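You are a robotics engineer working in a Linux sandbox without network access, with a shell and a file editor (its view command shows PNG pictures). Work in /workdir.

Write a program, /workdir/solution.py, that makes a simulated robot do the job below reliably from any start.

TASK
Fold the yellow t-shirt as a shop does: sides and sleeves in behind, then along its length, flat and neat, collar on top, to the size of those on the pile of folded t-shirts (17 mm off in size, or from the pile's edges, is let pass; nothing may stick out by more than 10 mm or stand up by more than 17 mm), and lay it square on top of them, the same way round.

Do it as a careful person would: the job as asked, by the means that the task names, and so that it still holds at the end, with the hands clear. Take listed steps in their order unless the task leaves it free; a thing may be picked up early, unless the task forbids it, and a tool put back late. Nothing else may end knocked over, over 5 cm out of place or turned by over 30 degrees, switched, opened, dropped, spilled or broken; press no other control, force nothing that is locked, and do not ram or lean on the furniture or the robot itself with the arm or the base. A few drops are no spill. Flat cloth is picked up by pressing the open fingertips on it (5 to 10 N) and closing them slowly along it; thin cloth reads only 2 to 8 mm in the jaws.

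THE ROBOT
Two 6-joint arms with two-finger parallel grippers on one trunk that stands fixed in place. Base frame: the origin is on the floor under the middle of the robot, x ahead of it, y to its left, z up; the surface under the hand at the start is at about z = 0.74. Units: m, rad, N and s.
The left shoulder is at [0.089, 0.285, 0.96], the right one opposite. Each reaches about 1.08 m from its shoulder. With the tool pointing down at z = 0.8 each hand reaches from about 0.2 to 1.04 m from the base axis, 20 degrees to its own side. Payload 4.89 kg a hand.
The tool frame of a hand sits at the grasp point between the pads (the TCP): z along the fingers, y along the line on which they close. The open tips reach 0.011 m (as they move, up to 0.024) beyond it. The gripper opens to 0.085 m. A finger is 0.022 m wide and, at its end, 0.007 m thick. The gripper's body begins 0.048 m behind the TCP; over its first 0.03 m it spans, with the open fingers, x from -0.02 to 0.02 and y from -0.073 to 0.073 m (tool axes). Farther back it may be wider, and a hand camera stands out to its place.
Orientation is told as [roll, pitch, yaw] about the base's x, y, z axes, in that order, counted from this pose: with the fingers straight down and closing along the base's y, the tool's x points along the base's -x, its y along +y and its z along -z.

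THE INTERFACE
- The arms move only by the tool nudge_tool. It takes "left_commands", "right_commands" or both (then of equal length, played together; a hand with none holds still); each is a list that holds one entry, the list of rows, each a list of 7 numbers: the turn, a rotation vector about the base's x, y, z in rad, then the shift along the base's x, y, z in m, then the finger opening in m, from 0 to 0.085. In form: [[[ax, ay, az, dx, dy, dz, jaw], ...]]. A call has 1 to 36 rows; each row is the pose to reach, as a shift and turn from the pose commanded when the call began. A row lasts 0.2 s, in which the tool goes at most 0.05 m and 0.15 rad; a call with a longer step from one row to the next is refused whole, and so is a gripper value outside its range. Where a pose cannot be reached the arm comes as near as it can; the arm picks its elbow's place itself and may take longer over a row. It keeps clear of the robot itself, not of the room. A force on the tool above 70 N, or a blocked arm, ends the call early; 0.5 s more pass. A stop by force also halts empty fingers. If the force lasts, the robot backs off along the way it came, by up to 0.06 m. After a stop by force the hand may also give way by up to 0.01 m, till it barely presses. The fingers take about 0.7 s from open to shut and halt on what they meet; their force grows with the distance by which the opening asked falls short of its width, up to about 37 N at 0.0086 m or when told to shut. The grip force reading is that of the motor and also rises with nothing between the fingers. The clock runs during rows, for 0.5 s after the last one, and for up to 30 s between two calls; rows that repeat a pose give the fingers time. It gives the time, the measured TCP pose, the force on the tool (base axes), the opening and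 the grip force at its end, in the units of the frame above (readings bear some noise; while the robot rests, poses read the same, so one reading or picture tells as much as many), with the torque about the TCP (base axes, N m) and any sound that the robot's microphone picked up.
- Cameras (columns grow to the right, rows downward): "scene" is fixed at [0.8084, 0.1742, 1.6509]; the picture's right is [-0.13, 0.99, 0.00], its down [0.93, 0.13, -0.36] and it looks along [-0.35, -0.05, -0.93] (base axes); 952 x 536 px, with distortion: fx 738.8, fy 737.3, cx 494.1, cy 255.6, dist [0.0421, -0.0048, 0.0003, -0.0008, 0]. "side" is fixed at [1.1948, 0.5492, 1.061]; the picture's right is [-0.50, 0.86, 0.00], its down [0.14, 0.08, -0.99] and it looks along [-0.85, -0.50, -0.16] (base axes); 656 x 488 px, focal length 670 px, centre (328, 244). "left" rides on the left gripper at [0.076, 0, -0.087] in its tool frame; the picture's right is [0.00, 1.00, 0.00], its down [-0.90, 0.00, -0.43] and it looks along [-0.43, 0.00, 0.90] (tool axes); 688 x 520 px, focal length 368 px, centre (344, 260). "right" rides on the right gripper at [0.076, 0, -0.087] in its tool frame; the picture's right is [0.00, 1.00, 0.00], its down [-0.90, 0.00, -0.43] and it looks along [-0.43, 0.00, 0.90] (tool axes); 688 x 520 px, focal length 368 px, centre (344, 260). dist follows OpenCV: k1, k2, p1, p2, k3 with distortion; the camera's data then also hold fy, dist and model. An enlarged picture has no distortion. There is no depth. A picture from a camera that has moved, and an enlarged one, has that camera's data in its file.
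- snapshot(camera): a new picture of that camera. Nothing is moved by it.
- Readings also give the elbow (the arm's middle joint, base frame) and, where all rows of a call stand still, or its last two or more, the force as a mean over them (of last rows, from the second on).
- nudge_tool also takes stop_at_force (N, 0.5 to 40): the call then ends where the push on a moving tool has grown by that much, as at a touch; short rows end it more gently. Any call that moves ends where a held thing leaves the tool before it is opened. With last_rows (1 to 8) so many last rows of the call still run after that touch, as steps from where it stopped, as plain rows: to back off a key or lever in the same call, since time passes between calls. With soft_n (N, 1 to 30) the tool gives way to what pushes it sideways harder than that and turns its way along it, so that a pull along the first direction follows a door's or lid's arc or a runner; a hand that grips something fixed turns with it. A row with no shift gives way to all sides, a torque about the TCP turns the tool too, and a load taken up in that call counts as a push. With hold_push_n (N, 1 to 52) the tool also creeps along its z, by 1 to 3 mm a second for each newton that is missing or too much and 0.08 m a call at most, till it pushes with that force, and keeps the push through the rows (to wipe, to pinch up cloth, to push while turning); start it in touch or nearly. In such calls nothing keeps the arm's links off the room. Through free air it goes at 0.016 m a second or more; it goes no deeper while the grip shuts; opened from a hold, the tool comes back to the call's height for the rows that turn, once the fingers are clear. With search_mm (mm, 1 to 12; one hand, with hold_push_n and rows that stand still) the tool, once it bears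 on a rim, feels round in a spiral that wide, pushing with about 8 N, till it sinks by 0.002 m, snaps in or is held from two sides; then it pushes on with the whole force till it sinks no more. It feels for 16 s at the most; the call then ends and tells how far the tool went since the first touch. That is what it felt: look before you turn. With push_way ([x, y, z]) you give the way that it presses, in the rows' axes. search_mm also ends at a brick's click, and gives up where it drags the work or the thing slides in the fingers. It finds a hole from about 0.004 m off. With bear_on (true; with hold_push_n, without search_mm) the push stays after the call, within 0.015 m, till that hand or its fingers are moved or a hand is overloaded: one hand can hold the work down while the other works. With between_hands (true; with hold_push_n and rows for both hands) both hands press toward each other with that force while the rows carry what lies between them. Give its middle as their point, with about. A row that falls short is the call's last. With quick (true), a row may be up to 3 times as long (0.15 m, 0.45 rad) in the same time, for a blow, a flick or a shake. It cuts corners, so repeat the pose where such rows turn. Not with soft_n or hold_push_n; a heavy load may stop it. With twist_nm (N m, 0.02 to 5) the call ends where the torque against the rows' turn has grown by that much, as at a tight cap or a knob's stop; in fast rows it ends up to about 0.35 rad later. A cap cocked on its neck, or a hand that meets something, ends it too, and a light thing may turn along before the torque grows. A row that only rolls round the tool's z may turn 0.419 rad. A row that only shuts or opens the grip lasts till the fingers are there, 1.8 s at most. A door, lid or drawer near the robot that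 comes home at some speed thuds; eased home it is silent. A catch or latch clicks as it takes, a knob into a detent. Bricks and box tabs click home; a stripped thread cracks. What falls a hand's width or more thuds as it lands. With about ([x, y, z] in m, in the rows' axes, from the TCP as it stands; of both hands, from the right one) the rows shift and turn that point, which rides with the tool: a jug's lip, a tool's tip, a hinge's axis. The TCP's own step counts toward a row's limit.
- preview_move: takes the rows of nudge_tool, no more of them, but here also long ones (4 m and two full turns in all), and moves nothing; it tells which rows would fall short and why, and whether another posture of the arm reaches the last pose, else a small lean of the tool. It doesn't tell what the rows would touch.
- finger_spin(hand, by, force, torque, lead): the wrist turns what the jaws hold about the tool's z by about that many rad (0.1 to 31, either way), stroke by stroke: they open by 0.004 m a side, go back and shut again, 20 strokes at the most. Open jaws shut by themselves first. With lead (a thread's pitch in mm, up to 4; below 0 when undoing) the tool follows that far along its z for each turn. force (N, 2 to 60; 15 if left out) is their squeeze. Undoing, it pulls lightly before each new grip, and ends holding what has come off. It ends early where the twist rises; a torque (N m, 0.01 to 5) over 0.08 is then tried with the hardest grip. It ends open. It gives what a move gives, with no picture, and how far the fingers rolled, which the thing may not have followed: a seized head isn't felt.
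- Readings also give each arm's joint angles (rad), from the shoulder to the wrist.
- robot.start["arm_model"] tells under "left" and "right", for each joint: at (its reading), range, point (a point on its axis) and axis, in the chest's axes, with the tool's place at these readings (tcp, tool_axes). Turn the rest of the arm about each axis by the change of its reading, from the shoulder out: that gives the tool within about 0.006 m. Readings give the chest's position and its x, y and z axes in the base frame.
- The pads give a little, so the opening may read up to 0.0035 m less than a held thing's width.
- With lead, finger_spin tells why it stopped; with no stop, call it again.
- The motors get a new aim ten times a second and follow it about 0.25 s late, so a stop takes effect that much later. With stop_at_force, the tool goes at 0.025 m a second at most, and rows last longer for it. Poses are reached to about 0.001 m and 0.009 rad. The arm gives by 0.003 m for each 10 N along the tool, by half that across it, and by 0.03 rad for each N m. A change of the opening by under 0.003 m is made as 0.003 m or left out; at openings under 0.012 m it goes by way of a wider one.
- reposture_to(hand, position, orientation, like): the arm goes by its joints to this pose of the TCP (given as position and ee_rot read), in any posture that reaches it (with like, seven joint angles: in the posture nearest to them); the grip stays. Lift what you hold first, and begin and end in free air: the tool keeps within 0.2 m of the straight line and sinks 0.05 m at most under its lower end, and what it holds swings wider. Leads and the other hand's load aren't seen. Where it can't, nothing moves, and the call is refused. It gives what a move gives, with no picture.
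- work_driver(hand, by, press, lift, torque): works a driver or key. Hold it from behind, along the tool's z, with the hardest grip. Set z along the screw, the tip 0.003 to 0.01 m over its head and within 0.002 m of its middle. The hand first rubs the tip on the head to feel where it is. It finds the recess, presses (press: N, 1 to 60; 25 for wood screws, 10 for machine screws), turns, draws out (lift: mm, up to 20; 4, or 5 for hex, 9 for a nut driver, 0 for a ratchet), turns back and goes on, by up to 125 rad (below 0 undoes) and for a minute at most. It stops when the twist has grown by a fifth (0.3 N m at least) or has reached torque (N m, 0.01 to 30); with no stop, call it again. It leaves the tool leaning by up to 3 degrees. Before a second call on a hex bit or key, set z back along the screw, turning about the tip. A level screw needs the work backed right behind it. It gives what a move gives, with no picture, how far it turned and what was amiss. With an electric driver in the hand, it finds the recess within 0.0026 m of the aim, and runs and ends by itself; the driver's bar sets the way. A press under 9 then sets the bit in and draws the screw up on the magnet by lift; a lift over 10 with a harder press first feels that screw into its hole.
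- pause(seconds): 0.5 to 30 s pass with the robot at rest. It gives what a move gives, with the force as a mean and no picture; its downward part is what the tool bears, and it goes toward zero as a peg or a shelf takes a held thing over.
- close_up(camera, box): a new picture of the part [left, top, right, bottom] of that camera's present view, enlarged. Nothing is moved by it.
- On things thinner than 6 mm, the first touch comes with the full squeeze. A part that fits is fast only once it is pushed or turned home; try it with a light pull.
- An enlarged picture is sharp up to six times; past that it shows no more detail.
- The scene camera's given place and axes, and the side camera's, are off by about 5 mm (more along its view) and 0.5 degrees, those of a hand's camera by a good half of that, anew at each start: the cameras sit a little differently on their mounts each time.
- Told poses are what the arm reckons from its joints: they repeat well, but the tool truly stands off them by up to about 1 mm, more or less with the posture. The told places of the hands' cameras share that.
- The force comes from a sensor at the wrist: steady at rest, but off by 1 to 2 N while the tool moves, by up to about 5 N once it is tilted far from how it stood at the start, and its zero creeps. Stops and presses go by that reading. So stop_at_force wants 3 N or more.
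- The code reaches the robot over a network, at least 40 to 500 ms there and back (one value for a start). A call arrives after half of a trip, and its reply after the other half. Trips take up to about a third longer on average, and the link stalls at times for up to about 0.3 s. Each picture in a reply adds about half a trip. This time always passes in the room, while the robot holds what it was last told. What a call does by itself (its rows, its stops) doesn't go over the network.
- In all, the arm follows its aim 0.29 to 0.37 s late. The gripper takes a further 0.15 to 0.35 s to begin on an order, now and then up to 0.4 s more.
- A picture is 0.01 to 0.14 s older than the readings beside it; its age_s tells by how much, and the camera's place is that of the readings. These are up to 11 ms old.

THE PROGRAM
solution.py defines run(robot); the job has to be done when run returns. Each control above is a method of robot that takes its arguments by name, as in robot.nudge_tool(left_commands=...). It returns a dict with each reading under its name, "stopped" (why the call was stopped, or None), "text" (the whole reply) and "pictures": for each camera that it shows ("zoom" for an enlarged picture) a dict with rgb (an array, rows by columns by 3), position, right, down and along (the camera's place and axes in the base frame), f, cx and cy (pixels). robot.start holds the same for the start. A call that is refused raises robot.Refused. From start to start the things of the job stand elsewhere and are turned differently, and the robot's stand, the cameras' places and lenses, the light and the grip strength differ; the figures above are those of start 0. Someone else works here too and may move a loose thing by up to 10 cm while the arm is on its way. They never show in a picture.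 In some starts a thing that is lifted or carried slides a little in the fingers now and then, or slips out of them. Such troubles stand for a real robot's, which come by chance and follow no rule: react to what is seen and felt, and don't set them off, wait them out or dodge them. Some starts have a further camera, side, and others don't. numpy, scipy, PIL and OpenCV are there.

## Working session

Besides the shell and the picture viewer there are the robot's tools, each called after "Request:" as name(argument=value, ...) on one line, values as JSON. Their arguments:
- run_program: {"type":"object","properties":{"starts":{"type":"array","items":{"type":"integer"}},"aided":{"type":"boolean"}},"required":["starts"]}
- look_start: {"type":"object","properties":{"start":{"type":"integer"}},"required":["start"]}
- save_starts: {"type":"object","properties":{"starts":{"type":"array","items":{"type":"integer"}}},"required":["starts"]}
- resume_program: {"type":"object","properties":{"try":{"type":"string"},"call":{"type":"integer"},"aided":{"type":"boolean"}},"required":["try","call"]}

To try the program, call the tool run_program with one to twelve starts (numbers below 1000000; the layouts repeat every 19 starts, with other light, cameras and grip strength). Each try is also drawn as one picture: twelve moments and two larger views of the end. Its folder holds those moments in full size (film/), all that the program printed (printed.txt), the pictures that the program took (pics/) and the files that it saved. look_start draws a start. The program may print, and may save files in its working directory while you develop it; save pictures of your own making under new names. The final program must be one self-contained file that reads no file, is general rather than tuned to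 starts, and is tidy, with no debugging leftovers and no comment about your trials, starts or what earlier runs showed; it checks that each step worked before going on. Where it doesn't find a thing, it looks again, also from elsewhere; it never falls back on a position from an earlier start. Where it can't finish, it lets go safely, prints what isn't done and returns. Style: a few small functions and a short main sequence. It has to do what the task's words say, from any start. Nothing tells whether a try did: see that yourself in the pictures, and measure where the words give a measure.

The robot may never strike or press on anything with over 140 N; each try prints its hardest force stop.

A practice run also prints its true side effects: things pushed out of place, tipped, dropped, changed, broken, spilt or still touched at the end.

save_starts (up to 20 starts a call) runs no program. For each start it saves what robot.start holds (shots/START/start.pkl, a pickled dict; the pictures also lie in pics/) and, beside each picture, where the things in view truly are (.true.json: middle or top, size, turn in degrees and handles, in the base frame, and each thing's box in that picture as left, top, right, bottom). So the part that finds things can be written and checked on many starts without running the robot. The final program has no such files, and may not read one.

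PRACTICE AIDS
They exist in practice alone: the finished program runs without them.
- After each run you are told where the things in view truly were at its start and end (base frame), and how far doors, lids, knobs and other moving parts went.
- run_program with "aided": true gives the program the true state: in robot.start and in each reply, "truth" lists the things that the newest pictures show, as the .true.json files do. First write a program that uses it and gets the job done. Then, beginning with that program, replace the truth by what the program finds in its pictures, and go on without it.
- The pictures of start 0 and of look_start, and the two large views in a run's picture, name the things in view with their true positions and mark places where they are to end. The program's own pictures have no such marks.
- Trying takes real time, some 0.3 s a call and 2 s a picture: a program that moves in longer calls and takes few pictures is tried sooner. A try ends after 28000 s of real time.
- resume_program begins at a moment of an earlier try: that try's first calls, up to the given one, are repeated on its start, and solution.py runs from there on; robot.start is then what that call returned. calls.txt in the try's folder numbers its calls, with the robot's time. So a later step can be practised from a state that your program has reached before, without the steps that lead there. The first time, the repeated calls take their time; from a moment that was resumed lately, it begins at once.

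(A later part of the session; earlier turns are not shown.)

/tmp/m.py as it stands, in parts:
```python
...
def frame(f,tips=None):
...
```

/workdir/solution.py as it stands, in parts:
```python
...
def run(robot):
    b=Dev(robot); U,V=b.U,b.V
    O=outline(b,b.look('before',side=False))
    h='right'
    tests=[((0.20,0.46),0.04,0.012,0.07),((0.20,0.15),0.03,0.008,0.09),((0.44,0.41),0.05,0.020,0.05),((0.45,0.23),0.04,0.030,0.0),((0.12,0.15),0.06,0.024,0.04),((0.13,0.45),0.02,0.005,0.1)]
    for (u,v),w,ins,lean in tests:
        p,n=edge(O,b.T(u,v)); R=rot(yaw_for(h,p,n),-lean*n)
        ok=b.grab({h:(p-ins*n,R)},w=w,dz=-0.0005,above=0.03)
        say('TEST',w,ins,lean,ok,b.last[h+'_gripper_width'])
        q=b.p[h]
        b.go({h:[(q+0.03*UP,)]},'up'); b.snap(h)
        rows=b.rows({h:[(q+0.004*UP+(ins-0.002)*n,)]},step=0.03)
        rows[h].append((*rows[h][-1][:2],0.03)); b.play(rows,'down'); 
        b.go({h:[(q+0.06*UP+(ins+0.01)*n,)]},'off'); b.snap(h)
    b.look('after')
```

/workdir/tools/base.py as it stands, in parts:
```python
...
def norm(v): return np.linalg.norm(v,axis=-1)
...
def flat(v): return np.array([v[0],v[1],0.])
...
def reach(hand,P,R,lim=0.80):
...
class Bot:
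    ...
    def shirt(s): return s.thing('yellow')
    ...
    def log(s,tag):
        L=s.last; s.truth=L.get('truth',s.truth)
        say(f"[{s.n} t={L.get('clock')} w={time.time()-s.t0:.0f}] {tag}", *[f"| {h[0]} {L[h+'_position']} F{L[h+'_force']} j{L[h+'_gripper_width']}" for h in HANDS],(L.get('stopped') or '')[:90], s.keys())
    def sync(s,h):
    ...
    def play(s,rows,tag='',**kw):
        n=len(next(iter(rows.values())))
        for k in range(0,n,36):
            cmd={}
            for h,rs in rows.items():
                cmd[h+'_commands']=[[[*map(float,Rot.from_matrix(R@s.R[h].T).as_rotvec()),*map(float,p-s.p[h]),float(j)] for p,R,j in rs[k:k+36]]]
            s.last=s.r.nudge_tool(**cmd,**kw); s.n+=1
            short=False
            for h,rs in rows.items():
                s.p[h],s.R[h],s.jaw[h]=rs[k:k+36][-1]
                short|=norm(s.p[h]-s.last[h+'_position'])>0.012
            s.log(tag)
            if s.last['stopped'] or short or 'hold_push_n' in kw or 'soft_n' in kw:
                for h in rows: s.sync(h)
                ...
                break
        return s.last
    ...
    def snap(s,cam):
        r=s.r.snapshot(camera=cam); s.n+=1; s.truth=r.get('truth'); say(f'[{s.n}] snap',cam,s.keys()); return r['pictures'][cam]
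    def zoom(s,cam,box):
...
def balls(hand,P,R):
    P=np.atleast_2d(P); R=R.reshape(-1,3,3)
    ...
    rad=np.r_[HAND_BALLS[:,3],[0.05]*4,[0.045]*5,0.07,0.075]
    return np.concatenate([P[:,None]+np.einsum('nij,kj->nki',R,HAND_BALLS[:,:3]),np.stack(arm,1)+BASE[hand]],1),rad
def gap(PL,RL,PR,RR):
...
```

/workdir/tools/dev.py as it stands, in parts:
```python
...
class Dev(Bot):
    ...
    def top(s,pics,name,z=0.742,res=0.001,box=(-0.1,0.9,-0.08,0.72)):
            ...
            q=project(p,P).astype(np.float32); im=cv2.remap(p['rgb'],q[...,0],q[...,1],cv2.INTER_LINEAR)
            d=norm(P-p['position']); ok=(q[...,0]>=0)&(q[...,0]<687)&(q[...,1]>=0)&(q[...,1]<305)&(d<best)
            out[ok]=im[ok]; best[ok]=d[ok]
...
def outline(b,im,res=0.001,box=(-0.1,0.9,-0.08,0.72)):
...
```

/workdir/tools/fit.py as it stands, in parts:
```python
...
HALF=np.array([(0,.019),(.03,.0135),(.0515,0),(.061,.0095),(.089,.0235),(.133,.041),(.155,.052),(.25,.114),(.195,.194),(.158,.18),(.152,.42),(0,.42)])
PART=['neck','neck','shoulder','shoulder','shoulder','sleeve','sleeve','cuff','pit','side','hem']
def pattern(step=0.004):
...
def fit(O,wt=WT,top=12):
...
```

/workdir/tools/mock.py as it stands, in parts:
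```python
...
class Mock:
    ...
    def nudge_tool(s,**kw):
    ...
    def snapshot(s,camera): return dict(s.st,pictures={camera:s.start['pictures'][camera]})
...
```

View /workdir/viz/a.jpg

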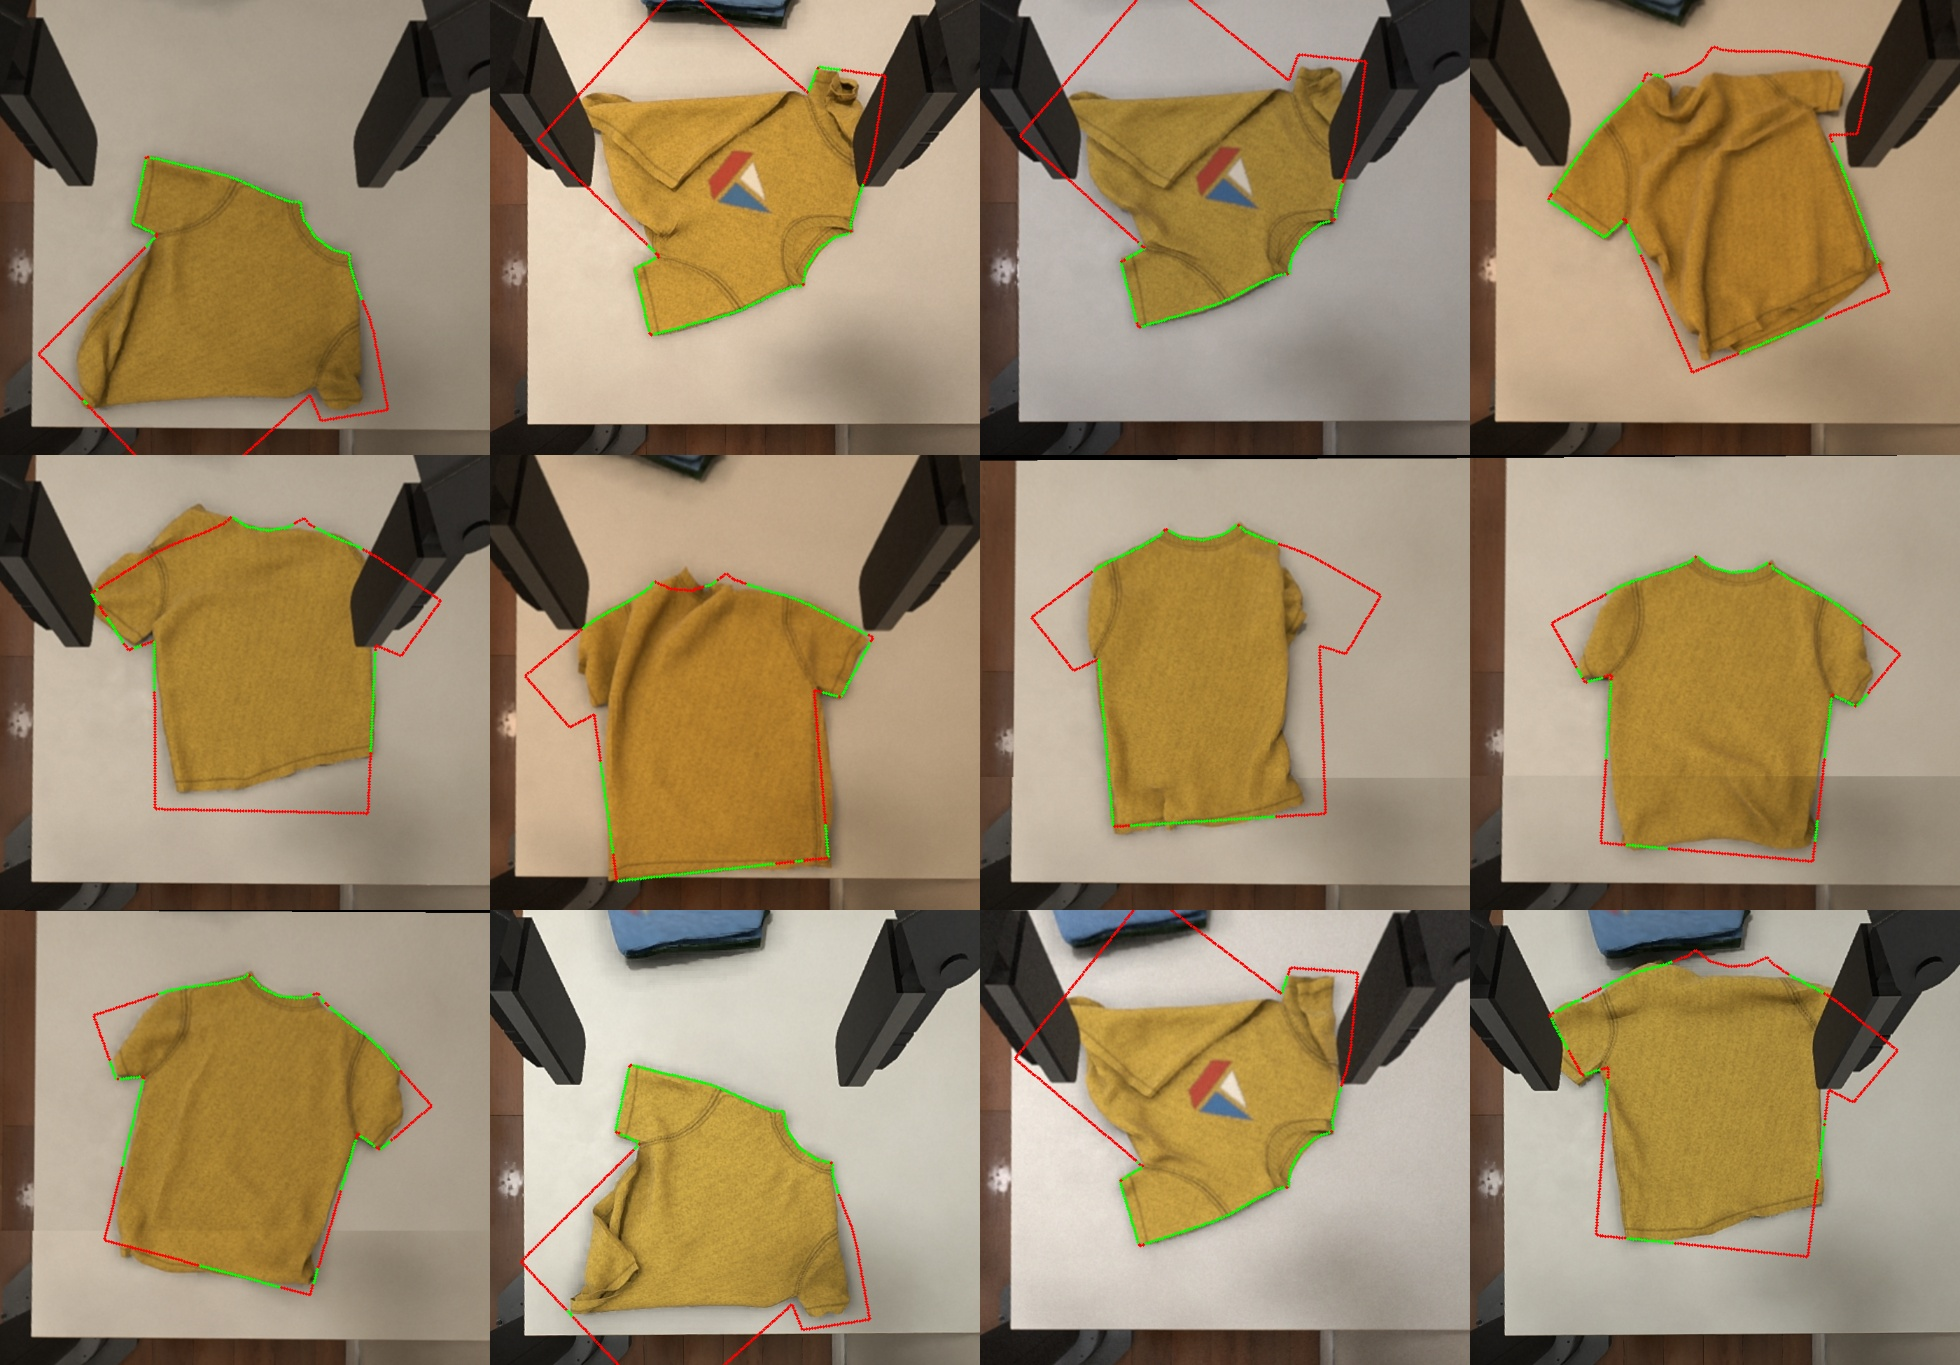

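```bash
cd /workdir; cp /tmp/t.py tools/t_fit.py
cat > main.py <<'E'
"""Spread out a crumpled yellow t-shirt, fold it as a shop does and lay it on the pile.

Places and directions on the table are complex numbers x + iy of the base frame.
A hand's pose is [x, y, height of the shut fingertips over the table, yaw, lean x, lean y, opening].
"""
from types import SimpleNamespace

import cv2
import numpy as np
from scipy.ndimage import gaussian_filter, gaussian_filter1d
from scipy.spatial import cKDTree
from scipy.spatial.transform import Rotation

HANDS = ("left", "right")
SIDE = {"left": 1, "right": -1}
OTHER = {"left": "right", "right": "left"}
BASE = {"left": 0.06 + 0.42j, "right": 0.06 - 0.42j}
BASE_Z, TABLE_Z, TABLE_DEPTH = 0.96, 0.74, 0.70
FINGERTIP, OPEN = 0.0245, 0.085
TOOL_DOWN = np.diag([-1.0, 1.0, -1.0])
UP = np.array([0.0, 0.0, 1.0])


class Setback(Exception):
    """A step did not work; the shirt has to be looked at anew."""


# ---------------------------------------------------------------- geometry

def unit(z):
    return z / (np.abs(z) + 1e-12)


def dot(a, b):
    return (a * np.conj(b)).real


def length(v):
    return np.linalg.norm(v, axis=-1)


def space(z, height=0.0):
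    return np.stack(np.broadcast_arrays(np.real(z), np.imag(z), height), -1)


def plane(p):
    return p[..., 0] + 1j * p[..., 1]


def pose(place, height, yaw, lean=0j, jaw=0.0):
    return np.array([place.real, place.imag, height, yaw, np.real(lean), np.imag(lean), jaw])


def moved(q, shift=0j, rise=0.0, jaw=None):
    q = q + pose(complex(shift), rise, 0.0)
    return q if jaw is None else np.r_[q[:6], jaw]


def tool_frames(poses):
    """TCP positions and tool axes of poses."""
    q = np.atleast_2d(poses)
    turn = Rotation.from_rotvec(space(-1j * plane(q[:, 4:6]))) * Rotation.from_rotvec(q[:, 3:4] * UP)
    axes = turn.as_matrix() @ TOOL_DOWN
    return q[:, :3] + TABLE_Z * UP - FINGERTIP * axes[:, :, 2], axes


def yaw_for(hand, place, closing, camera=None):
    """The yaw that closes along a line, with the camera on a given side or toward the shoulder."""
    heading = unit(place - BASE[hand])
    ahead = 1j * closing
    ahead *= 1 if dot(ahead, heading if camera is None else -camera) > 0 else -1
    return np.angle(heading) + np.angle(ahead / heading)


# ---------------------------------------------------------------- the arms

HAND_BALLS = np.array([
    (0, 0, 0.005, 0.018), (0, 0.035, -0.04, 0.026), (0, -0.035, -0.04, 0.026), (0, 0.04, -0.07, 0.026),
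    (0, -0.04, -0.07, 0.026), (0, 0, -0.105, 0.045), (0, 0, -0.16, 0.045), (0, 0, -0.21, 0.045),
    (0, 0, -0.262, 0.05), (0.08, 0, -0.095, 0.028), (-0.055, 0, -0.10, 0.03)])
RADII = np.r_[HAND_BALLS[:, 3], [0.05] * 4, [0.045] * 5, 0.07, 0.075]
UPPER_ARM, FOREARM, ARM_SPAN = 0.425, 0.392, 0.803


def posture(hand, poses):
    """How far the arm is stretched, its wrist roll, and the centres of balls that cover it."""
    tcp, axes = tool_frames(poses)
    side, base, fingers = SIDE[hand], space(BASE[hand], BASE_Z), axes[:, :, 2]
    wrist = tcp - 0.242 * fingers - base
    heading = unit(plane(wrist)) * np.exp(1j * side * np.arcsin(np.minimum(1, 0.134 / np.abs(plane(wrist)))))
    ahead, across = space(heading), side * space(1j * heading)
    link = side * np.cross(fingers, across)
    link /= length(link)[:, None]
    knuckle = wrist - 0.1 * link
    forearm_end = knuckle + 0.127 * across
    out, high = (forearm_end * ahead).sum(1), forearm_end[:, 2]
    span = np.hypot(out, high)
    lift = np.arctan2(high, out) + np.arccos(
        np.clip((span ** 2 + UPPER_ARM ** 2 - FOREARM ** 2) / (2 * UPPER_ARM * span), -1, 1))
    elbow = UPPER_ARM * (np.cos(lift)[:, None] * ahead + np.sin(lift)[:, None] * UP)
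    arm = [knuckle + 0.03 * link, knuckle - 0.02 * link, (knuckle + forearm_end) / 2, forearm_end + 0.015 * across]
    arm += [forearm_end + t * (elbow - forearm_end) for t in (0.18, 0.36, 0.54, 0.72, 0.88, 1)]
    arm.append(elbow - 0.14 * across)
    balls = np.concatenate([tcp[:, None] + np.einsum("nij,kj->nki", axes, HAND_BALLS[:, :3]),
                            np.stack(arm, 1) + base], 1)
    roll = np.arctan2(-(axes[:, :, 0] * np.cross(link, fingers)).sum(1), -(axes[:, :, 0] * link).sum(1))
    return span, roll, balls


def within_reach(hand, poses):
    """The poses, leaning away from the shoulder as far as it takes to reach them."""
    poses = np.atleast_2d(poses)
    outward = np.zeros_like(poses)
    outward[:, 4:6] = space(unit(plane(poses) - BASE[hand]))[:, :2]
    outward[posture(hand, poses)[0] <= ARM_SPAN] = 0
    low, high = np.zeros((len(poses), 1)), np.full((len(poses), 1), 1.2)
    for _ in range(9 if outward.any() else 0):
        middle = (low + high) / 2
        reached = posture(hand, poses + middle * outward)[0][:, None] <= ARM_SPAN
        low, high = np.where(reached, low, middle), np.where(reached, middle, high)
    return poses + high * outward


def timed(start, paths, speed=0.048, turn=0.14):
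    """Rows that take the hands from their start poses through the paths, in step with each other."""
    count = max(len(path) for path in paths.values())
    keys = {h: np.array([start[h], *paths.get(h, [])]) for h in HANDS}
    keys = {h: np.pad(k, ((0, count + 1 - len(k)), (0, 0)), "edge") for h, k in keys.items()}
    fine, limit = {h: [keys[h][:1]] for h in HANDS}, []
    for i, step in enumerate(np.broadcast_to(speed, count)):
        change = {h: keys[h][i + 1] - keys[h][i] for h in HANDS}
        n = 1 + int(max(max(6 * length(d[:3]) / step, 6 * length(d[3:6]) / turn) for d in change.values()))
        for h in HANDS:
            fine[h].append(keys[h][i] + np.arange(1, n + 1)[:, None] / n * change[h])
        limit += [step] * n
    fine = {h: within_reach(h, np.concatenate(fine[h])) for h in HANDS}
    effort = 0
    for h in HANDS:
        tcp, axes = tool_frames(fine[h])
        turns = Rotation.from_matrix(axes[1:] @ axes[:-1].transpose(0, 2, 1)).magnitude()
        effort = np.maximum(effort, np.maximum(length(np.diff(tcp, axis=0)) / limit, turns / turn))
    clock = np.r_[0, np.cumsum(effort + 1e-9)]
    n = int(np.ceil(clock[-1]))
    ticks = clock[-1] * np.arange(1, n + 1) / n
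    return {h: np.stack([np.interp(ticks, clock, column) for column in fine[h].T], 1) for h in HANDS}


def clearance(rows, table):
    """The least room (m) that rows leave between the arms, to the wall and table, and in reach."""
    room, balls = [], {}
    for h in HANDS:
        span, roll, balls[h] = posture(h, rows[h])
        room += [10 * (ARM_SPAN + 0.006 - span.max()), 0.3 * (3.0 - np.abs(roll).max()),
                 (TABLE_DEPTH - table.local(plane(balls[h])).imag - RADII).min(),
                 (balls[h][:, 5:, 2] - RADII[5:]).min() - TABLE_Z + 0.01]
    apart = length(balls["left"][:, :, None] - balls["right"][:, None]) - RADII[:, None] - RADII
    return min(*room, apart.min())


class Arms:
    """Moves the two hands along checked paths and keeps track of where they are."""

    def __init__(self, robot, table):
        self.robot, self.table, self.reading = robot, table, robot.start
        self.pose, self.aim = {}, {}
        for h in HANDS:
            self.take_reading(h)

    def take_reading(self, hand):
        axes = Rotation.from_euler("xyz", self.reading[hand + "_ee_rot"]).as_matrix() @ TOOL_DOWN
        tip = np.array(self.reading[hand + "_position"]) + FINGERTIP * axes[:, 2] - TABLE_Z * UP
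        lean = unit(plane(axes[:, 2])) * np.arccos(np.clip(-axes[2, 2], -1, 1))
        ahead = -plane(Rotation.from_rotvec(space(1j * lean)).apply(axes[:, 0]))
        heading = unit(plane(tip) - BASE[hand])
        jaw = self.pose[hand][6] if hand in self.pose else min(OPEN, self.reading[hand + "_gripper_width"])
        yaw = np.angle(heading) + np.angle(ahead / heading)
        self.pose[hand] = self.aim[hand] = pose(plane(tip), tip[2], yaw, lean, jaw)

    def room(self, paths, start=None):
        return clearance(timed(start or self.aim, paths), self.table)

    def move(self, paths, speed=0.048, **options):
        """Follows the paths; returns whether a stop that was asked for ended the move."""
        rows = timed(self.aim, paths, speed)
        if clearance(rows, self.table) < min(0.012, clearance(self.pose, self.table) - 0.003):
            raise Setback("no room for a move")
        touched = self.play({h: rows[h] for h in paths}, **options)
        if not touched and not options:
            self.aim.update({h: path[-1] for h, path in paths.items()})
        return touched

    def play(self, rows, **options):
        for first in range(0, len(next(iter(rows.values()))), 36):
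            commands = {}
            for h, poses in rows.items():
                part = np.asarray(poses[first:first + 36])
                tcp, axes = tool_frames(np.vstack([self.pose[h], part]))
                turns = Rotation.from_matrix(axes[1:] @ axes[0].T).as_rotvec()
                commands[h + "_commands"] = [np.c_[turns, tcp[1:] - tcp[0], np.clip(part[:, 6], 0, OPEN)].tolist()]
                self.pose[h] = self.aim[h] = part[-1]
            self.reading = self.robot.nudge_tool(**commands, **options)
            stopped = self.reading["stopped"]
            short = any(length(tool_frames(self.pose[h])[0][0] - self.reading[h + "_position"]) > 0.012 for h in rows)
            if stopped or short or "hold_push_n" in options:
                for h in rows:
                    self.take_reading(h)
            if stopped and "stop_at_force" in options and "as was asked" in stopped:
                return True
            if stopped or short and "hold_push_n" not in options:
                raise Setback(stopped or "a hand fell short of its aim")
        return False

    def holds(self, hand):
        return self.pose[hand][6] == 0 and self.reading[hand + "_gripper_width"] > 0.0007

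    def picture(self, camera):
        return self.robot.snapshot(camera=camera)["pictures"][camera]


# ---------------------------------------------------------------- seeing

def project(picture, points):
    """Pixel places of points in space."""
    d = points - np.asarray(picture["position"])
    depth = np.maximum(d @ np.asarray(picture["along"]), 1e-3)
    x, y = d @ np.asarray(picture["right"]) / depth, d @ np.asarray(picture["down"]) / depth
    if picture.get("dist") is not None:
        k1, k2, p1, p2, k3 = picture["dist"]
        r2 = np.minimum(x * x + y * y, 1.5)
        gain = 1 + k1 * r2 + k2 * r2 ** 2 + k3 * r2 ** 3
        x, y = x * gain + 2 * p1 * x * y + p2 * (r2 + 2 * x * x), y * gain + p1 * (r2 + 2 * y * y) + 2 * p2 * x * y
    columns, rows = picture["f"] * x + picture["cx"], picture.get("fy", picture["f"]) * y + picture["cy"]
    return np.clip(columns, -9, 9999).astype(np.float32), np.clip(rows, -9, 9999).astype(np.float32)


def hsv(rgb):
    return cv2.cvtColor(rgb, cv2.COLOR_RGB2HSV).astype(int).transpose(2, 0, 1)


class Table:
    """The table's corner next to the robot; local places are u + iv, u along its front, v toward the wall."""

    def __init__(self, pictures):
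        grid = np.add.outer(np.arange(-0.3, 1.3, 0.005), 1j * np.arange(-1.1, 1.1, 0.005))
        floor = top = 0
        for picture in pictures:
            hue, saturation, value = hsv(cv2.GaussianBlur(picture["rgb"], (0, 0), 1))
            wood = ((hue < 16) | (hue > 170)) & (saturation > 75) & (value > 25) & (value < 175)
            pale = (saturation < 85) & (value > 95) & ~wood
            pixels = project(picture, space(grid, TABLE_Z))
            floor = np.minimum(1, floor + cv2.remap(wood.astype(np.float32), *pixels, cv2.INTER_LINEAR))
            top = np.minimum(1, top + cv2.remap(pale.astype(np.float32), *pixels, cv2.INTER_LINEAR))
        top = top * (1 - floor)
        edge = (cv2.dilate(floor, np.ones((3, 3))) > 0.5) & (top > 0.5)
        slope = np.gradient(cv2.GaussianBlur(top - floor, (0, 0), 2))
        points, inward = grid[edge], unit(slope[0] + 1j * slope[1])[edge]

        def border(direction):
            votes, bins = np.histogram(dot(points[dot(inward, direction) > 0.9], direction), np.arange(-1.5, 1.5, 0.004))
            votes = np.convolve(votes, [1, 2, 1], "same")
            return np.sqrt(votes.max()), (bins[votes.argmax()] + 0.002) * direction

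        self.along = max(np.exp(1j * np.radians(np.arange(-90, 180, 0.5))), key=lambda d: border(d)[0] + border(-1j * d)[0])
        self.back = -1j * self.along
        self.corner = border(self.along)[1] + border(self.back)[1]

    def place(self, local):
        return self.corner + self.along * np.conj(local)

    def local(self, place):
        return np.conj((place - self.corner) / self.along)


def top_view(pictures, grid, height):
    """What hand pictures show above the fingers, as seen from straight above a grid of places."""
    points = space(grid, TABLE_Z + height)
    view, nearest = np.zeros(grid.shape + (3,), np.uint8), np.full(grid.shape, np.inf)
    for picture in pictures:
        columns, rows = project(picture, points)
        high, wide = picture["rgb"].shape[:2]
        distance = length(points - picture["position"])
        better = (columns >= 0) & (columns < wide - 1) & (rows >= 0) & (rows < 0.58 * high) & (distance < nearest)
        view[better] = cv2.remap(picture["rgb"], columns, rows, cv2.INTER_LINEAR)[better]
        nearest[better] = distance[better]
    return view


def is_yellow(rgb):
    hue, saturation, value = hsv(rgb)
    return (hue > 14) & (hue < 34) & (saturation > 135) & (value > 50)


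def largest_patch(mask, grid):
    """The largest patch of a mask: its filled area and its outline with outward normals."""
    mask = cv2.morphologyEx(mask.astype(np.uint8), cv2.MORPH_OPEN, np.ones((3, 3)))
    contours = cv2.findContours(mask, cv2.RETR_EXTERNAL, cv2.CHAIN_APPROX_NONE)[0]
    if not contours:
        return None
    contour = max(contours, key=cv2.contourArea)
    filled = cv2.drawContours(np.zeros_like(mask), [contour], 0, 1, -1).astype(bool)
    points = grid[contour[:, 0, 1], contour[:, 0, 0]]
    smooth = gaussian_filter1d(points, 6, mode="wrap")
    normals = 1j * unit(np.roll(smooth, 1) - np.roll(smooth, -1))
    normals *= np.sign(dot(points - points.mean(), normals).sum())
    return SimpleNamespace(filled=filled, area=filled.sum() * abs(grid[0, 1] - grid[0, 0]) ** 2, centre=grid[filled].mean(),
                           points=gaussian_filter1d(points, 1.5, mode="wrap"), normals=normals)


# Half the outline of the flat shirt: from between the collar's tips, real part up, imaginary part sideways.
CUFF_TOP, CUFF_BOTTOM, HEM_CORNER = -0.114 + 0.25j, -0.194 + 0.195j, -0.42 + 0.152j
HALF_OUTLINE = [("neck", -0.019), ("neck", -0.0135 + 0.03j), ("shoulder", 0.0515j), ("shoulder", -0.0095 + 0.061j),
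                ("shoulder", -0.0235 + 0.089j), ("sleeve", -0.041 + 0.133j), ("sleeve", -0.052 + 0.155j),
                ("cuff", CUFF_TOP), ("armpit", CUFF_BOTTOM), ("side", -0.18 + 0.158j), ("hem", HEM_CORNER),
                (None, HEM_CORNER.real)]


def mirrored(z, side):
    return z.real + 1j * side * np.imag(z)


def make_pattern():
    rows = []
    for (part, a), (_, b) in zip(HALF_OUTLINE, HALF_OUTLINE[1:]):
        n = round(abs(b - a) / 0.004)
        rows += [(mirrored(a + (k + 0.5) / n * (b - a), side), mirrored(-1j * unit(b - a), side), part, side,
                  {"neck": 2.5, "shoulder": 2.0, "side": 0.6, "hem": 0.6}.get(part, 1.0))
                 for k in range(n) for side in (1, -1)]
    return SimpleNamespace(**dict(zip(("points", "normals", "part", "side", "weight"), map(np.array, zip(*rows)))))


PATTERN = make_pattern()


def settle_pattern(patch, tree, neck, up):
    """Draws the pattern onto the outline; gives its place and how well each of its points is met."""
    for slack in (0.015, 0.01, 0.007, 0.005, 0.004, 0.004, 0.006):
        points, normals = neck + up * PATTERN.points, up * PATTERN.normals
        distance, nearest = tree.query(space(points))
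        met = np.exp(-(distance / slack) ** 2 / 2) * (dot(normals, patch.normals[nearest]) > 0.85)
        slopes = np.c_[normals.real, normals.imag, dot(1j * (points - neck), normals)]
        weighted = slopes.T * met * PATTERN.weight
        dx, dy, turn = np.linalg.solve(weighted @ slopes + np.diag([0.1, 0.1, 0.002]),
                                       weighted @ dot(patch.points[nearest] - points, normals))
        neck, up = neck + dx + 1j * dy, up * np.exp(1j * turn)
    return neck, up, met


def fit_pattern(patch):
    """The place of the flat pattern that explains most of a shirt's outline."""
    points, normals, guesses = patch.points[::4], patch.normals[::4], []
    for up in np.exp(1j * np.radians(np.arange(0, 360, 3))):
        i, j = np.nonzero(dot(normals[:, None], up * PATTERN.normals) > 0.95)
        chest = points[i] - up * (PATTERN.points[j] + 0.15) - patch.centre
        votes = gaussian_filter(np.histogram2d(chest.real, chest.imag, 100, [[-0.25, 0.25]] * 2, weights=PATTERN.weight[j])[0], 1)
        row, column = np.unravel_index(votes.argmax(), votes.shape)
        guesses.append((votes.max(), patch.centre + 0.005 * complex(row - 49.5, column - 49.5) + 0.15 * up, up))
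    peaks = [g for k, g in enumerate(guesses) if g[0] >= max(guesses[k - 1][0], guesses[(k + 1) % len(guesses)][0])]
    tree = cKDTree(space(patch.points))
    fits = [settle_pattern(patch, tree, neck, up) for _, neck, up in sorted(peaks, key=lambda g: -g[0])[:12]]
    return max(fits, key=lambda fit: fit[2] @ PATTERN.weight)


class Shirt:
    """The yellow shirt in a view from above."""

    def __init__(self, view, grid, patch):
        self.points, self.normals, self.centre, self.area = patch.points, patch.normals, patch.centre, patch.area
        self.neck, self.up, self.met = fit_pattern(patch)
        hue, saturation, value = hsv(view)
        printed = patch.filled & (saturation > 70) & (value > 40) & ((hue < 7) | (hue > 85))
        self.face_up = printed.sum() * abs(grid[0, 1] - grid[0, 0]) ** 2 > 2e-4

    def shows(self, part, side=0):
        """How much of a part of the pattern the outline follows, from 0 to 1."""
        return self.met[(PATTERN.part == part) & (PATTERN.side != -side)].mean()

    def place(self, local, side=1):
        return self.neck + self.up * mirrored(local, side)

    def edge_near(self, place):
        k = np.abs(self.points - place).argmin()
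        return self.points[k], self.normals[k]

    def farthest(self, direction):
        return self.points[dot(self.points, direction).argmax()]


# ---------------------------------------------------------------- looking about

def rest_pose(arms, hand):
    """A pose beside the table from which the hand is out of the way."""
    table = arms.table
    choices = [pose(BASE[hand] + 0.42 * np.exp(1j * a), 0.32, a, jaw=OPEN) for a in SIDE[hand] * np.arange(-0.6, 0.7, 0.1)]
    wall = [TABLE_DEPTH - (table.local(plane(posture(hand, q)[2])).imag + RADII).max() for q in choices]
    return choices[max(k for k, room in enumerate(wall) if room >= min(0.06, max(wall)))]


def travel(arms, goals, height=0.2):
    """Takes empty hands to poses by a free way; the hand that has no goal goes to rest."""
    goals = {h: goals[h] if h in goals else rest_pose(arms, h) for h in HANDS}
    raised = {h: moved(arms.aim[h], rise=max(0.0, min(height, goals[h][2]) - arms.aim[h][2])) for h in HANDS}
    rest = {h: rest_pose(arms, h) for h in HANDS}
    ways = [{h: [raised[h], goals[h]] for h in HANDS}]
    ways += [{h: [raised[h], goals[h]], OTHER[h]: [raised[OTHER[h]], raised[OTHER[h]], goals[OTHER[h]]]} for h in HANDS]
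    ways.append({h: [raised[h], rest[h], goals[h]] for h in HANDS})
    rooms = []
    for way in ways:
        rooms.append(arms.room(way))
        if rooms[-1] > 0.03:
            break
    arms.move(ways[int(np.argmax(rooms))])


def survey(arms, leans=(-0.35, 0.2)):
    """Pictures of the free end of the table from above."""
    table, pictures = arms.table, []
    for lean in leans:
        travel(arms, {"right": pose(table.place(0.22 + 0.28j), 0.40, np.angle(table.along), lean * table.along, OPEN)})
        pictures.append(arms.picture("right"))
    return pictures


def see_shirt(arms):
    grid = arms.table.place(np.add.outer(np.arange(0.9, -0.1, -0.001), 1j * np.arange(-0.08, 0.72, 0.001)))
    view = top_view(survey(arms), grid, 0.002)
    patch = largest_patch(is_yellow(view), grid)
    if patch is None or patch.area < 0.01:
        raise Setback("the yellow t-shirt is not in view")
    return Shirt(view, grid, patch)


# ---------------------------------------------------------------- gripping

def fingertip_shortfall(opening):
    return FINGERTIP - np.interp(opening, [0, 0.02, 0.04, 0.06, 0.085], [0.0245, 0.0247, 0.023, 0.0193, 0.011])


def edge_grip(hand, edge, outward, bite=0.028, camera=None, lean=0j):
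    """The pose with one open finger just outside an edge of the cloth and one pressing on it."""
    opening = bite + 0.009
    place = edge - (bite - opening / 2) * outward
    q = within_reach(hand, pose(place, 0.0, yaw_for(hand, place, outward, camera), lean - 0.06 * outward, opening))[0]
    q[2] = 0.009 * abs(tool_frames(q)[1][0, 2, 0]) - fingertip_shortfall(opening) - 0.0005
    return q


def pinch(arms, grips, outwards):
    """Presses the open fingertips on the cloth and shuts them, the inner finger staying where it is."""
    travel(arms, {h: moved(q, rise=0.11) for h, q in grips.items()})
    arms.move({h: [moved(q, rise=0.008), q] for h, q in grips.items()}, speed=[0.035, 0.005])
    rows = {}
    for h, q in grips.items():
        openings = np.r_[np.linspace(q[6], 0.013, 5)[1:], 0, 0]
        rows[h] = [moved(q, -outwards[h] * (q[6] - w) / 2, fingertip_shortfall(q[6]) - fingertip_shortfall(w), w) for w in openings]
    arms.play(rows)
    if not all(arms.holds(h) for h in grips):
        let_go(arms, {h: 0j for h in grips})
        raise Setback("a pinch came up empty")


def let_go(arms, away):
    """Opens the hands and draws them off the cloth."""
    arms.play({h: [moved(arms.pose[h], jaw=0.03)] for h in away})
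    arms.move({h: [moved(arms.aim[h], shift, 0.015), moved(arms.aim[h], shift, 0.09)] for h, shift in away.items()}, speed=[0.02, 0.045])


# ---------------------------------------------------------------- spreading the shirt out

def strain(hand, places, easy):
    """A cost that grows as places get hard to reach."""
    distance = np.abs(places - BASE[hand])
    return (np.maximum(0, distance - easy) / 0.12) ** 2 + 400 * np.maximum(0, distance - 1.01) + 30 * np.maximum(0, 0.38 - distance)


def lay_choices(table, pile, hold):
    """Ends and directions for dragging a hanging shirt out flat, the best first."""
    ends = table.place(np.add.outer(np.arange(0.0, 0.56, 0.015), 1j * np.arange(0.05, 0.6, 0.015))).reshape(-1, 1)
    across = np.exp(1j * np.radians(np.arange(15, 166, 5)))
    turned = hold.body * across / hold.across
    forward = 1j * across * np.sign(dot(1j * across, turned))
    forward = {True: forward, False: -forward, None: np.r_[forward, -forward]}[hold.flip]
    across = np.resize(across, forward.shape)
    cost = (np.angle(across / hold.across) / 1.5) ** 2 + (np.angle(across / 1j) / 1.2) ** 4 + 0 * ends.real
    for h in HANDS:
        end = ends + SIDE[h] * hold.half * across
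        cost += strain(h, end, 0.88) + strain(h, end - (hold.drop + 0.05) * forward, 0.8)
        cost += strain(h, end - hold.drop * forward, 0.88)
    for corner in hold.footprint:
        for side in (1, -1):
            spot = ends + forward * mirrored(corner, side)
            local = table.local(spot)
            for margin in (local.real, local.imag, TABLE_DEPTH - 0.1 - local.imag, 0.55 - local.real):
                cost += (np.maximum(0, 0.04 - margin) / 0.025) ** 2
    order = np.argsort(cost, axis=None)[:400:8]
    return [(cost[i, j], ends[i, 0], forward[j], across[j]) for i, j in zip(*np.unravel_index(order, cost.shape))]


def lay_paths(hold, grips, end, forward, across, half):
    """Paths that lift the gripped cloth, and that drag it out along the table."""
    lift, drag = {}, {}
    for h, q in grips.items():
        yaw = q[3] + np.angle(across / hold.across)
        if hold.square:
            yaw += np.angle((np.exp(1j * yaw) / forward) ** 2) / 2
        finish, tilt = end + SIDE[h] * half * across, -SIDE[h] * hold.tilt * across
        begin = finish - (hold.drop + 0.05) * forward
        top = pose(begin, hold.drop + 0.04, yaw, tilt)
        middle = np.mean([plane(g) for g in grips.values()])
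        lift[h] = [moved(q, rise=0.05, jaw=0)]
        for t in (0.25, 0.5, 0.75):
            step = lift[h][0] + t * (top - lift[h][0])
            centre = middle + t * (end - (hold.drop + 0.05) * forward - middle)
            step[:2] = space(centre + SIDE[h] * half * hold.across * (across / hold.across) ** t)[:2]
            step[2] = 0.05 + (hold.drop - 0.01) * t ** 0.6
            lift[h].append(step)
        lift[h].append(top)
        drag[h] = [pose(begin + 0.02 * forward, hold.drop, yaw, tilt), pose(finish - 0.09 * forward, 0.08, yaw, tilt - 0.3 * forward),
                   pose(finish, 0.012, yaw, tilt - 0.5 * forward)]
    return lift, drag


def plan_lay(arms, pile, edges, body, **hold):
    """The cheapest safe way to take two edges (place, outward normal) and lay the shirt out by them."""
    plans = []
    for pair in (edges, edges[::-1]):
        edge = dict(zip(HANDS, pair))
        line = edge["left"][0] - edge["right"][0]
        plan = SimpleNamespace(across=unit(line), body=body, outwards={h: edge[h][1] for h in HANDS}, **hold)
        plan.tilt = float(np.clip(2.5 * (0.15 - abs(line) / 2), 0, 0.25))
        plan.grips = {}
        for h, (place, outward) in edge.items():
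            camera = SIDE[h] * plan.across if plan.square else None
            sideways = 1j * outward * dot(-SIDE[h] * plan.tilt * plan.across, 1j * outward)
            plan.grips[h] = edge_grip(h, place, outward, plan.bite, camera, sideways)
        effort = sum(strain(h, edge[h][0], 0.88) + 40 * dot(plane(q[4:6]), edge[h][1]) ** 2 for h, q in plan.grips.items())
        if clearance(plan.grips, arms.table) < 0.02 or effort > 6:
            continue
        for cost, plan.end, plan.forward, plan.turned in lay_choices(arms.table, pile, plan):
            lift, drag = lay_paths(plan, plan.grips, plan.end, plan.forward, plan.turned, min(plan.half, abs(line) / 2))
            wide = lay_paths(plan, plan.grips, plan.end, plan.forward, plan.turned, plan.half)[1]
            if min(arms.room({h: lift[h] + d[h] for h in HANDS}, plan.grips) for d in (drag, wide)) > 0.02:
                plan.cost = cost + effort
                plans.append(plan)
                break
    return min(plans, key=lambda p: p.cost, default=None)


def lay_out(arms, plan):
    """Takes the shirt in both hands, pulls it taut and drags it out flat."""
    pinch(arms, plan.grips, plan.outwards)
    held = {h: arms.pose[h] for h in HANDS}
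    apart = lambda: abs(plane(arms.pose["left"]) - plane(arms.pose["right"])) / 2
    route = (plan, held, plan.end, plan.forward, plan.turned)
    arms.move(lay_paths(*route, min(plan.half, apart()))[0])
    half = apart()
    if plan.half > half + 0.003:
        taut = arms.move({h: path[-1:] for h, path in lay_paths(*route, plan.half)[0].items()}, stop_at_force=3)
        half = apart() - 0.005 * taut
    arms.move(lay_paths(*route, half)[1])
    let_go(arms, {h: 0.03 * plan.forward for h in HANDS})


def by_shoulders(arms, pile, shirt, flip, wide=0.095):
    edges = [(shirt.edge_near(shirt.place(-0.026 + 1j * wide, side))[0], shirt.up * mirrored(unit(1 + 0.4j), side)) for side in (1, -1)]
    return plan_lay(arms, pile, edges, -shirt.up, flip=flip, half=wide - 0.008, drop=0.39, bite=0.028, square=True,
                    footprint=[0.03 + 0.1j, -0.1 + 0.2j, -0.39 + 0.155j])


def by_hem(arms, pile, shirt, flip):
    corners = [shirt.farthest(shirt.up * (-1 + 0.8j * side)) for side in (1, -1)]
    along = unit(corners[0] - corners[1])
    edges = [(shirt.edge_near(corner - 0.022 * side * along + 0.004j * along)[0], 1j * along) for corner, side in zip(corners, (1, -1))]
    return plan_lay(arms, pile, edges, shirt.up, flip=flip, half=0.13, drop=0.41, bite=0.028, square=True,
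                    footprint=[0.01 + 0.155j, -0.3 + 0.25j, -0.41 + 0.07j])


def by_ends(arms, pile, shirt, skip=0):
    """Takes two corners of a heap that lie far apart."""
    n = len(shirt.points)
    bulge = dot(2 * shirt.points - np.roll(shirt.points, 25) - np.roll(shirt.points, -25), shirt.normals)
    corners = [k for k in range(n) if bulge[k] > 0.008 and bulge[k] == bulge[np.arange(k - 20, k + 21) % n].max()]
    pairs = sorted(((a, b) for a in corners for b in corners if a < b),
                   key=lambda ab: -abs(shirt.points[ab[0]] - shirt.points[ab[1]]) - bulge[list(ab)].sum())
    for pair in pairs[skip:skip + 5]:
        edges = [(shirt.points[k], shirt.normals[k]) for k in pair]
        plan = plan_lay(arms, pile, edges, 1j * unit(edges[0][0] - edges[1][0]), flip=None, half=0.24, drop=0.34, bite=0.036,
                        square=False, footprint=[0.24j, -0.33 + 0.12j])
        if plan:
            return plan
    return None
E
cat > tools/hooks.py <<'E'
import sys,time,os,re; sys.path.insert(0,'/workdir')
import numpy as np, cv2, main
from main import *
def say(*a):
    with open('log.txt','a') as f: print(*a,file=f)
def start_no(): return int(re.findall(r'start(\d+)',os.getcwd())[-1])
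def run_no(): return int(re.findall(r'runs/(\d+)',os.getcwd())[-1])
def saved_table(i=None):
    import pickle
    s=pickle.load(open(f'/workdir/shots/{(start_no() if i is None else i)%19}/start.pkl','rb'))
    return Table([s['pictures'][c] for c in ('scene','left','right')])
S=SimpleNamespace(n=0,k=0,truth={},t0=time.time())
def keep(r):
    for t in (r.get('truth') or []): S.truth[t['name']]=t
def truth(name):
    for n,t in S.truth.items():
        if name in n: return t
def caller():
    f=sys._getframe(2); out=[]
    while f and f.f_code.co_name!='run' and len(out)<6:
        if f.f_code.co_name not in('play','move','picture','<lambda>','call'): out.append(f.f_code.co_name)
        f=f.f_back
    return '<'.join(out[:3])
class Logged:
    def __init__(s,r):
        s.r=r; s.start=r.start; s.Refused=r.Refused; keep(r.start); say('begin',time.ctime())
    def __getattr__(s,name):
        def call(**kw):
            r=getattr(s.r,name)(**kw); S.n+=1; keep(r); t=truth('yellow')
            if name=='nudge_tool':
                say(f"[{S.n} t={r.get('clock')} w={time.time()-S.t0:.0f}] {caller()}",*[f"| {h[0]} {r[h+'_position']} F{r[h+'_force']} j{r[h+'_gripper_width']}" for h in HANDS if h+'_commands' in kw],(r.get('stopped') or '')[:110])
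            else: say(f'[{S.n}] {name}',kw,caller())
            if t and name!='nudge_tool': say('      K',t.get('own_corners'),'n',t.get('neck'),'top',t['top_z'],'open',t.get('lies_open'),'size',t.get('size'))
            return r
        return call
def save(name,rgb):
    S.k+=1; cv2.imwrite(f'top{S.k:02d}_{name}.png',rgb[...,::-1])
def px(grid,z):
    a=(z-grid[0,0]); return int(round(dot(a,grid[0,1]-grid[0,0])/abs(grid[0,1]-grid[0,0])**2)),int(round(dot(a,grid[1,0]-grid[0,0])/abs(grid[1,0]-grid[0,0])**2))
_init=Shirt.__init__
def init(s,view,grid,patch):
    _init(s,view,grid,patch); im=view.copy()
    for q,m in list(zip(s.neck+s.up*PATTERN.points,s.met))[::3]: cv2.circle(im,px(grid,q),2,(0,255,0) if m>.5 else (255,0,0),-1)
    save('shirt',im[230:])
    say('   SHIRT area %.3f up %s score %.0f'%(s.area,s.face_up,s.met@PATTERN.weight),{p:(round(float(s.shows(p,1)),2),round(float(s.shows(p,-1)),2)) for p in ('neck','shoulder','sleeve','cuff','armpit','side','hem')})
Shirt.__init__=init
def tell(arms,plan):
    if plan is None: return say('   NO PLAN')
    t=arms.table; say('   PLAN cost %.2f end %s forward %.0f grips'%(plan.cost,np.round(t.local(plan.end),3),np.degrees(np.angle(np.conj(plan.forward/t.along)))),{h:(np.round(t.local(plane(q)),3),q[3:6].round(2)) for h,q in plan.grips.items()})
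E
cat > /tmp/t.py <<'E'
import sys; sys.path.insert(0,'/workdir/tools')
from hooks import *
import pickle,json,glob,geo,table as oldt
os.chdir('/tmp'); open('log.txt','w')
ims=[]
for i in range(19):
    s=pickle.load(open(f'/workdir/shots/{i}/start.pkl','rb')); t=saved_table(i)
    arms=Arms(SimpleNamespace(start=s),t)
    grid=t.place(np.add.outer(np.arange(0.9,-0.1,-0.001),1j*np.arange(-0.08,0.72,0.001)))
    p=s['pictures']['scene']; view=cv2.remap(p['rgb'],*project(p,space(grid,.745)),1)
    sh=Shirt(view,grid,largest_patch(is_yellow(view),grid))
    t0=time.time(); plan=by_ends(arms,None,sh); say(i,np.round(t.corner,3),round(np.degrees(np.angle(t.along))),round(time.time()-t0,1),[np.round(plane(rest_pose(arms,h)),2) for h in HANDS]); tell(arms,plan)
    if plan:
        for h,q in plan.grips.items(): cv2.circle(view,px(grid,plane(q)),8,(255,0,0) if h=='left' else (0,0,255),2)
        cv2.arrowedLine(view,px(grid,plan.end-.39*plan.forward),px(grid,plan.end),(0,150,0),3)
    ims.append(cv2.resize(view[200:,:,::-1],None,fx=.45,fy=.45))
ims.append(0*ims[0])
cv2.imwrite('/workdir/viz/a.jpg',np.vstack([np.hstack(ims[i:i+5]) for i in range(0,20,5)]))
os.system('grep -v SHIRT log.txt')
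E
python3 /tmp/t.py
```

```text
0 (0.272-0.014j) 45 0.0 [np.complex128(0.41+0.66j), np.complex128(0.41-0.66j)]
   PLAN cost 0.42 end (0.39+0.305j) forward 25 grips {'left': (np.complex128(0.467+0.194j), array([-0.3 , -0.01, -0.06])), 'right': (np.complex128(0.27+0.334j), array([0.18, 0.  , 0.06]))}
1 (0.305-0.042j) 45 0.0 [np.complex128(0.41+0.66j), np.complex128(0.41-0.66j)]
   PLAN cost 0.43 end (0.27+0.395j) forward 75 grips {'left': (np.complex128(0.519+0.222j), array([-0.63, -0.03, -0.05])), 'right': (np.complex128(0.287+0.276j), array([-0.15,  0.03,  0.06]))}
2 (0.274-0.017j) 45 0.0 [np.complex128(0.41+0.66j), np.complex128(0.41-0.66j)]
   PLAN cost 0.41 end (0.285+0.395j) forward 75 grips {'left': (np.complex128(0.53+0.203j), array([-0.45, -0.02, -0.06])), 'right': (np.complex128(0.304+0.292j), array([0.08, 0.01, 0.06]))}
3 (0.312-0.045j) 46 0.0 [np.complex128(0.41+0.66j), np.complex128(0.41-0.66j)]
   PLAN cost 0.40 end (0.27+0.395j) forward 76 grips {'left': (np.complex128(0.518+0.161j), array([-0.36, -0.02, -0.06])), 'right': (np.complex128(0.298+0.248j), array([0.03, 0.02, 0.06]))}
4 (0.311-0.039j) 44 0.0 [np.complex128(0.41+0.66j), np.complex128(0.41-0.66j)]
   PLAN cost 0.38 end (0.27+0.395j) forward 75 grips {'left': (np.complex128(0.441+0.269j), array([-0.56, -0.03, -0.05])), 'right': (np.complex128(0.205+0.311j), array([-0.39,  0.03,  0.05]))}
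5 (0.226-0.206j) 0 0.2 [np.complex128(0.41+0.66j), np.complex128(0.41-0.66j)]
   PLAN cost 4.75 end (0.105+0.29j) forward 165 grips {'left': (np.complex128(0.449+0.17j), array([-0.26,  0.18, -0.34])), 'right': (np.complex128(0.322+0.341j), array([-0.86,  0.03,  0.05]))}
6 (0.23+0.05j) 0 0.0 [np.complex128(0.41+0.66j), np.complex128(0.48-0.42j)]
   PLAN cost 0.72 end (0.165+0.29j) forward 165 grips {'left': (np.complex128(0.449+0.073j), array([-0.75, -0.04, -0.05])), 'right': (np.complex128(0.295+0.256j), array([-0.28,  0.03,  0.05]))}
7 (0.234-0.046j) 0 0.1 [np.complex128(0.41+0.66j), np.complex128(0.45-0.58j)]
   PLAN cost 1.02 end (0.165+0.335j) forward 150 grips {'left': (np.complex128(0.237+0.217j), array([-0.84,  0.06,  0.02])), 'right': (np.complex128(0.475+0.173j), array([ 1.69, -0.06, -0.01]))}
8 (0.286-0.25j) 0 0.0 [np.complex128(0.41+0.66j), np.complex128(0.41-0.66j)]
   NO PLAN
9 (0.234-0.254j) 0 0.0 [np.complex128(0.41+0.66j), np.complex128(0.41-0.66j)]
   NO PLAN
10 (0.277+0j) 44 0.0 [np.complex128(0.41+0.66j), np.complex128(0.43-0.62j)]
   PLAN cost 0.41 end (0.405+0.29j) forward 20 grips {'left': (np.complex128(0.47+0.107j), array([-0.11, -0.  , -0.06])), 'right': (np.complex128(0.292+0.266j), array([ 0.26, -0.  ,  0.06]))}
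11 (0.339-0.082j) 45 0.0 [np.complex128(0.41+0.66j), np.complex128(0.41-0.66j)]
   PLAN cost 0.40 end (0.39+0.32j) forward 30 grips {'left': (np.complex128(0.436+0.21j), array([-0.33, -0.02, -0.06])), 'right': (np.complex128(0.231+0.337j), array([0.01, 0.01, 0.06]))}
12 (0.339-0.082j) 45 0.0 [np.complex128(0.41+0.66j), np.complex128(0.41-0.66j)]
   PLAN cost 0.51 end (0.375+0.35j) forward 35 grips {'left': (np.complex128(0.507+0.235j), array([-0.37, -0.03, -0.05])), 'right': (np.complex128(0.279+0.304j), array([-0.17,  0.02,  0.06]))}
13 (0.339-0.082j) 45 0.0 [np.complex128(0.41+0.66j), np.complex128(0.41-0.66j)]
   PLAN cost 0.54 end (0.375+0.35j) forward 35 grips {'left': (np.complex128(0.481+0.138j), array([-0.45, -0.03, -0.05])), 'right': (np.complex128(0.252+0.193j), array([-0.09,  0.03,  0.06]))}
14 (0.204+0.069j) 44 0.0 [np.complex128(0.41+0.66j), np.complex128(0.48-0.42j)]
   PLAN cost 0.47 end (0.285+0.395j) forward 75 grips {'left': (np.complex128(0.499+0.088j), array([-0.17, -0.01, -0.06])), 'right': (np.complex128(0.316+0.241j), array([0.16, 0.  , 0.06]))}
15 (0.28-0.023j) 45 0.0 [np.complex128(0.41+0.66j), np.complex128(0.41-0.66j)]
   PLAN cost 0.40 end (0.285+0.395j) forward 75 grips {'left': (np.complex128(0.481+0.127j), array([-0.58, -0.03, -0.05])), 'right': (np.complex128(0.254+0.211j), array([0.  , 0.02, 0.06]))}
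16 (0.354-0.079j) 45 0.0 [np.complex128(0.41+0.66j), np.complex128(0.41-0.66j)]
   PLAN cost 0.61 end (0.3+0.395j) forward 65 grips {'left': (np.complex128(0.464+0.206j), array([-0.67, -0.04, -0.05])), 'right': (np.complex128(0.229+0.236j), array([-0.33,  0.03,  0.05]))}
17 (0.346-0.079j) 46 0.0 [np.complex128(0.41+0.66j), np.complex128(0.41-0.66j)]
   PLAN cost 0.39 end (0.39+0.32j) forward 30 grips {'left': (np.complex128(0.463+0.13j), array([-0.29, -0.01, -0.06])), 'right': (np.complex128(0.259+0.258j), array([0.26, 0.  , 0.06]))}
18 (0.286-0.25j) 0 0.1 [np.complex128(0.41+0.66j), np.complex128(0.41-0.66j)]
   PLAN cost 5.30 end (0.12+0.26j) forward 160 grips {'left': (np.complex128(0.44+0.082j), array([-0.13,  0.2 , -0.33])), 'right': (np.complex128(0.335+0.264j), array([-0.8 ,  0.03,  0.06]))}
```

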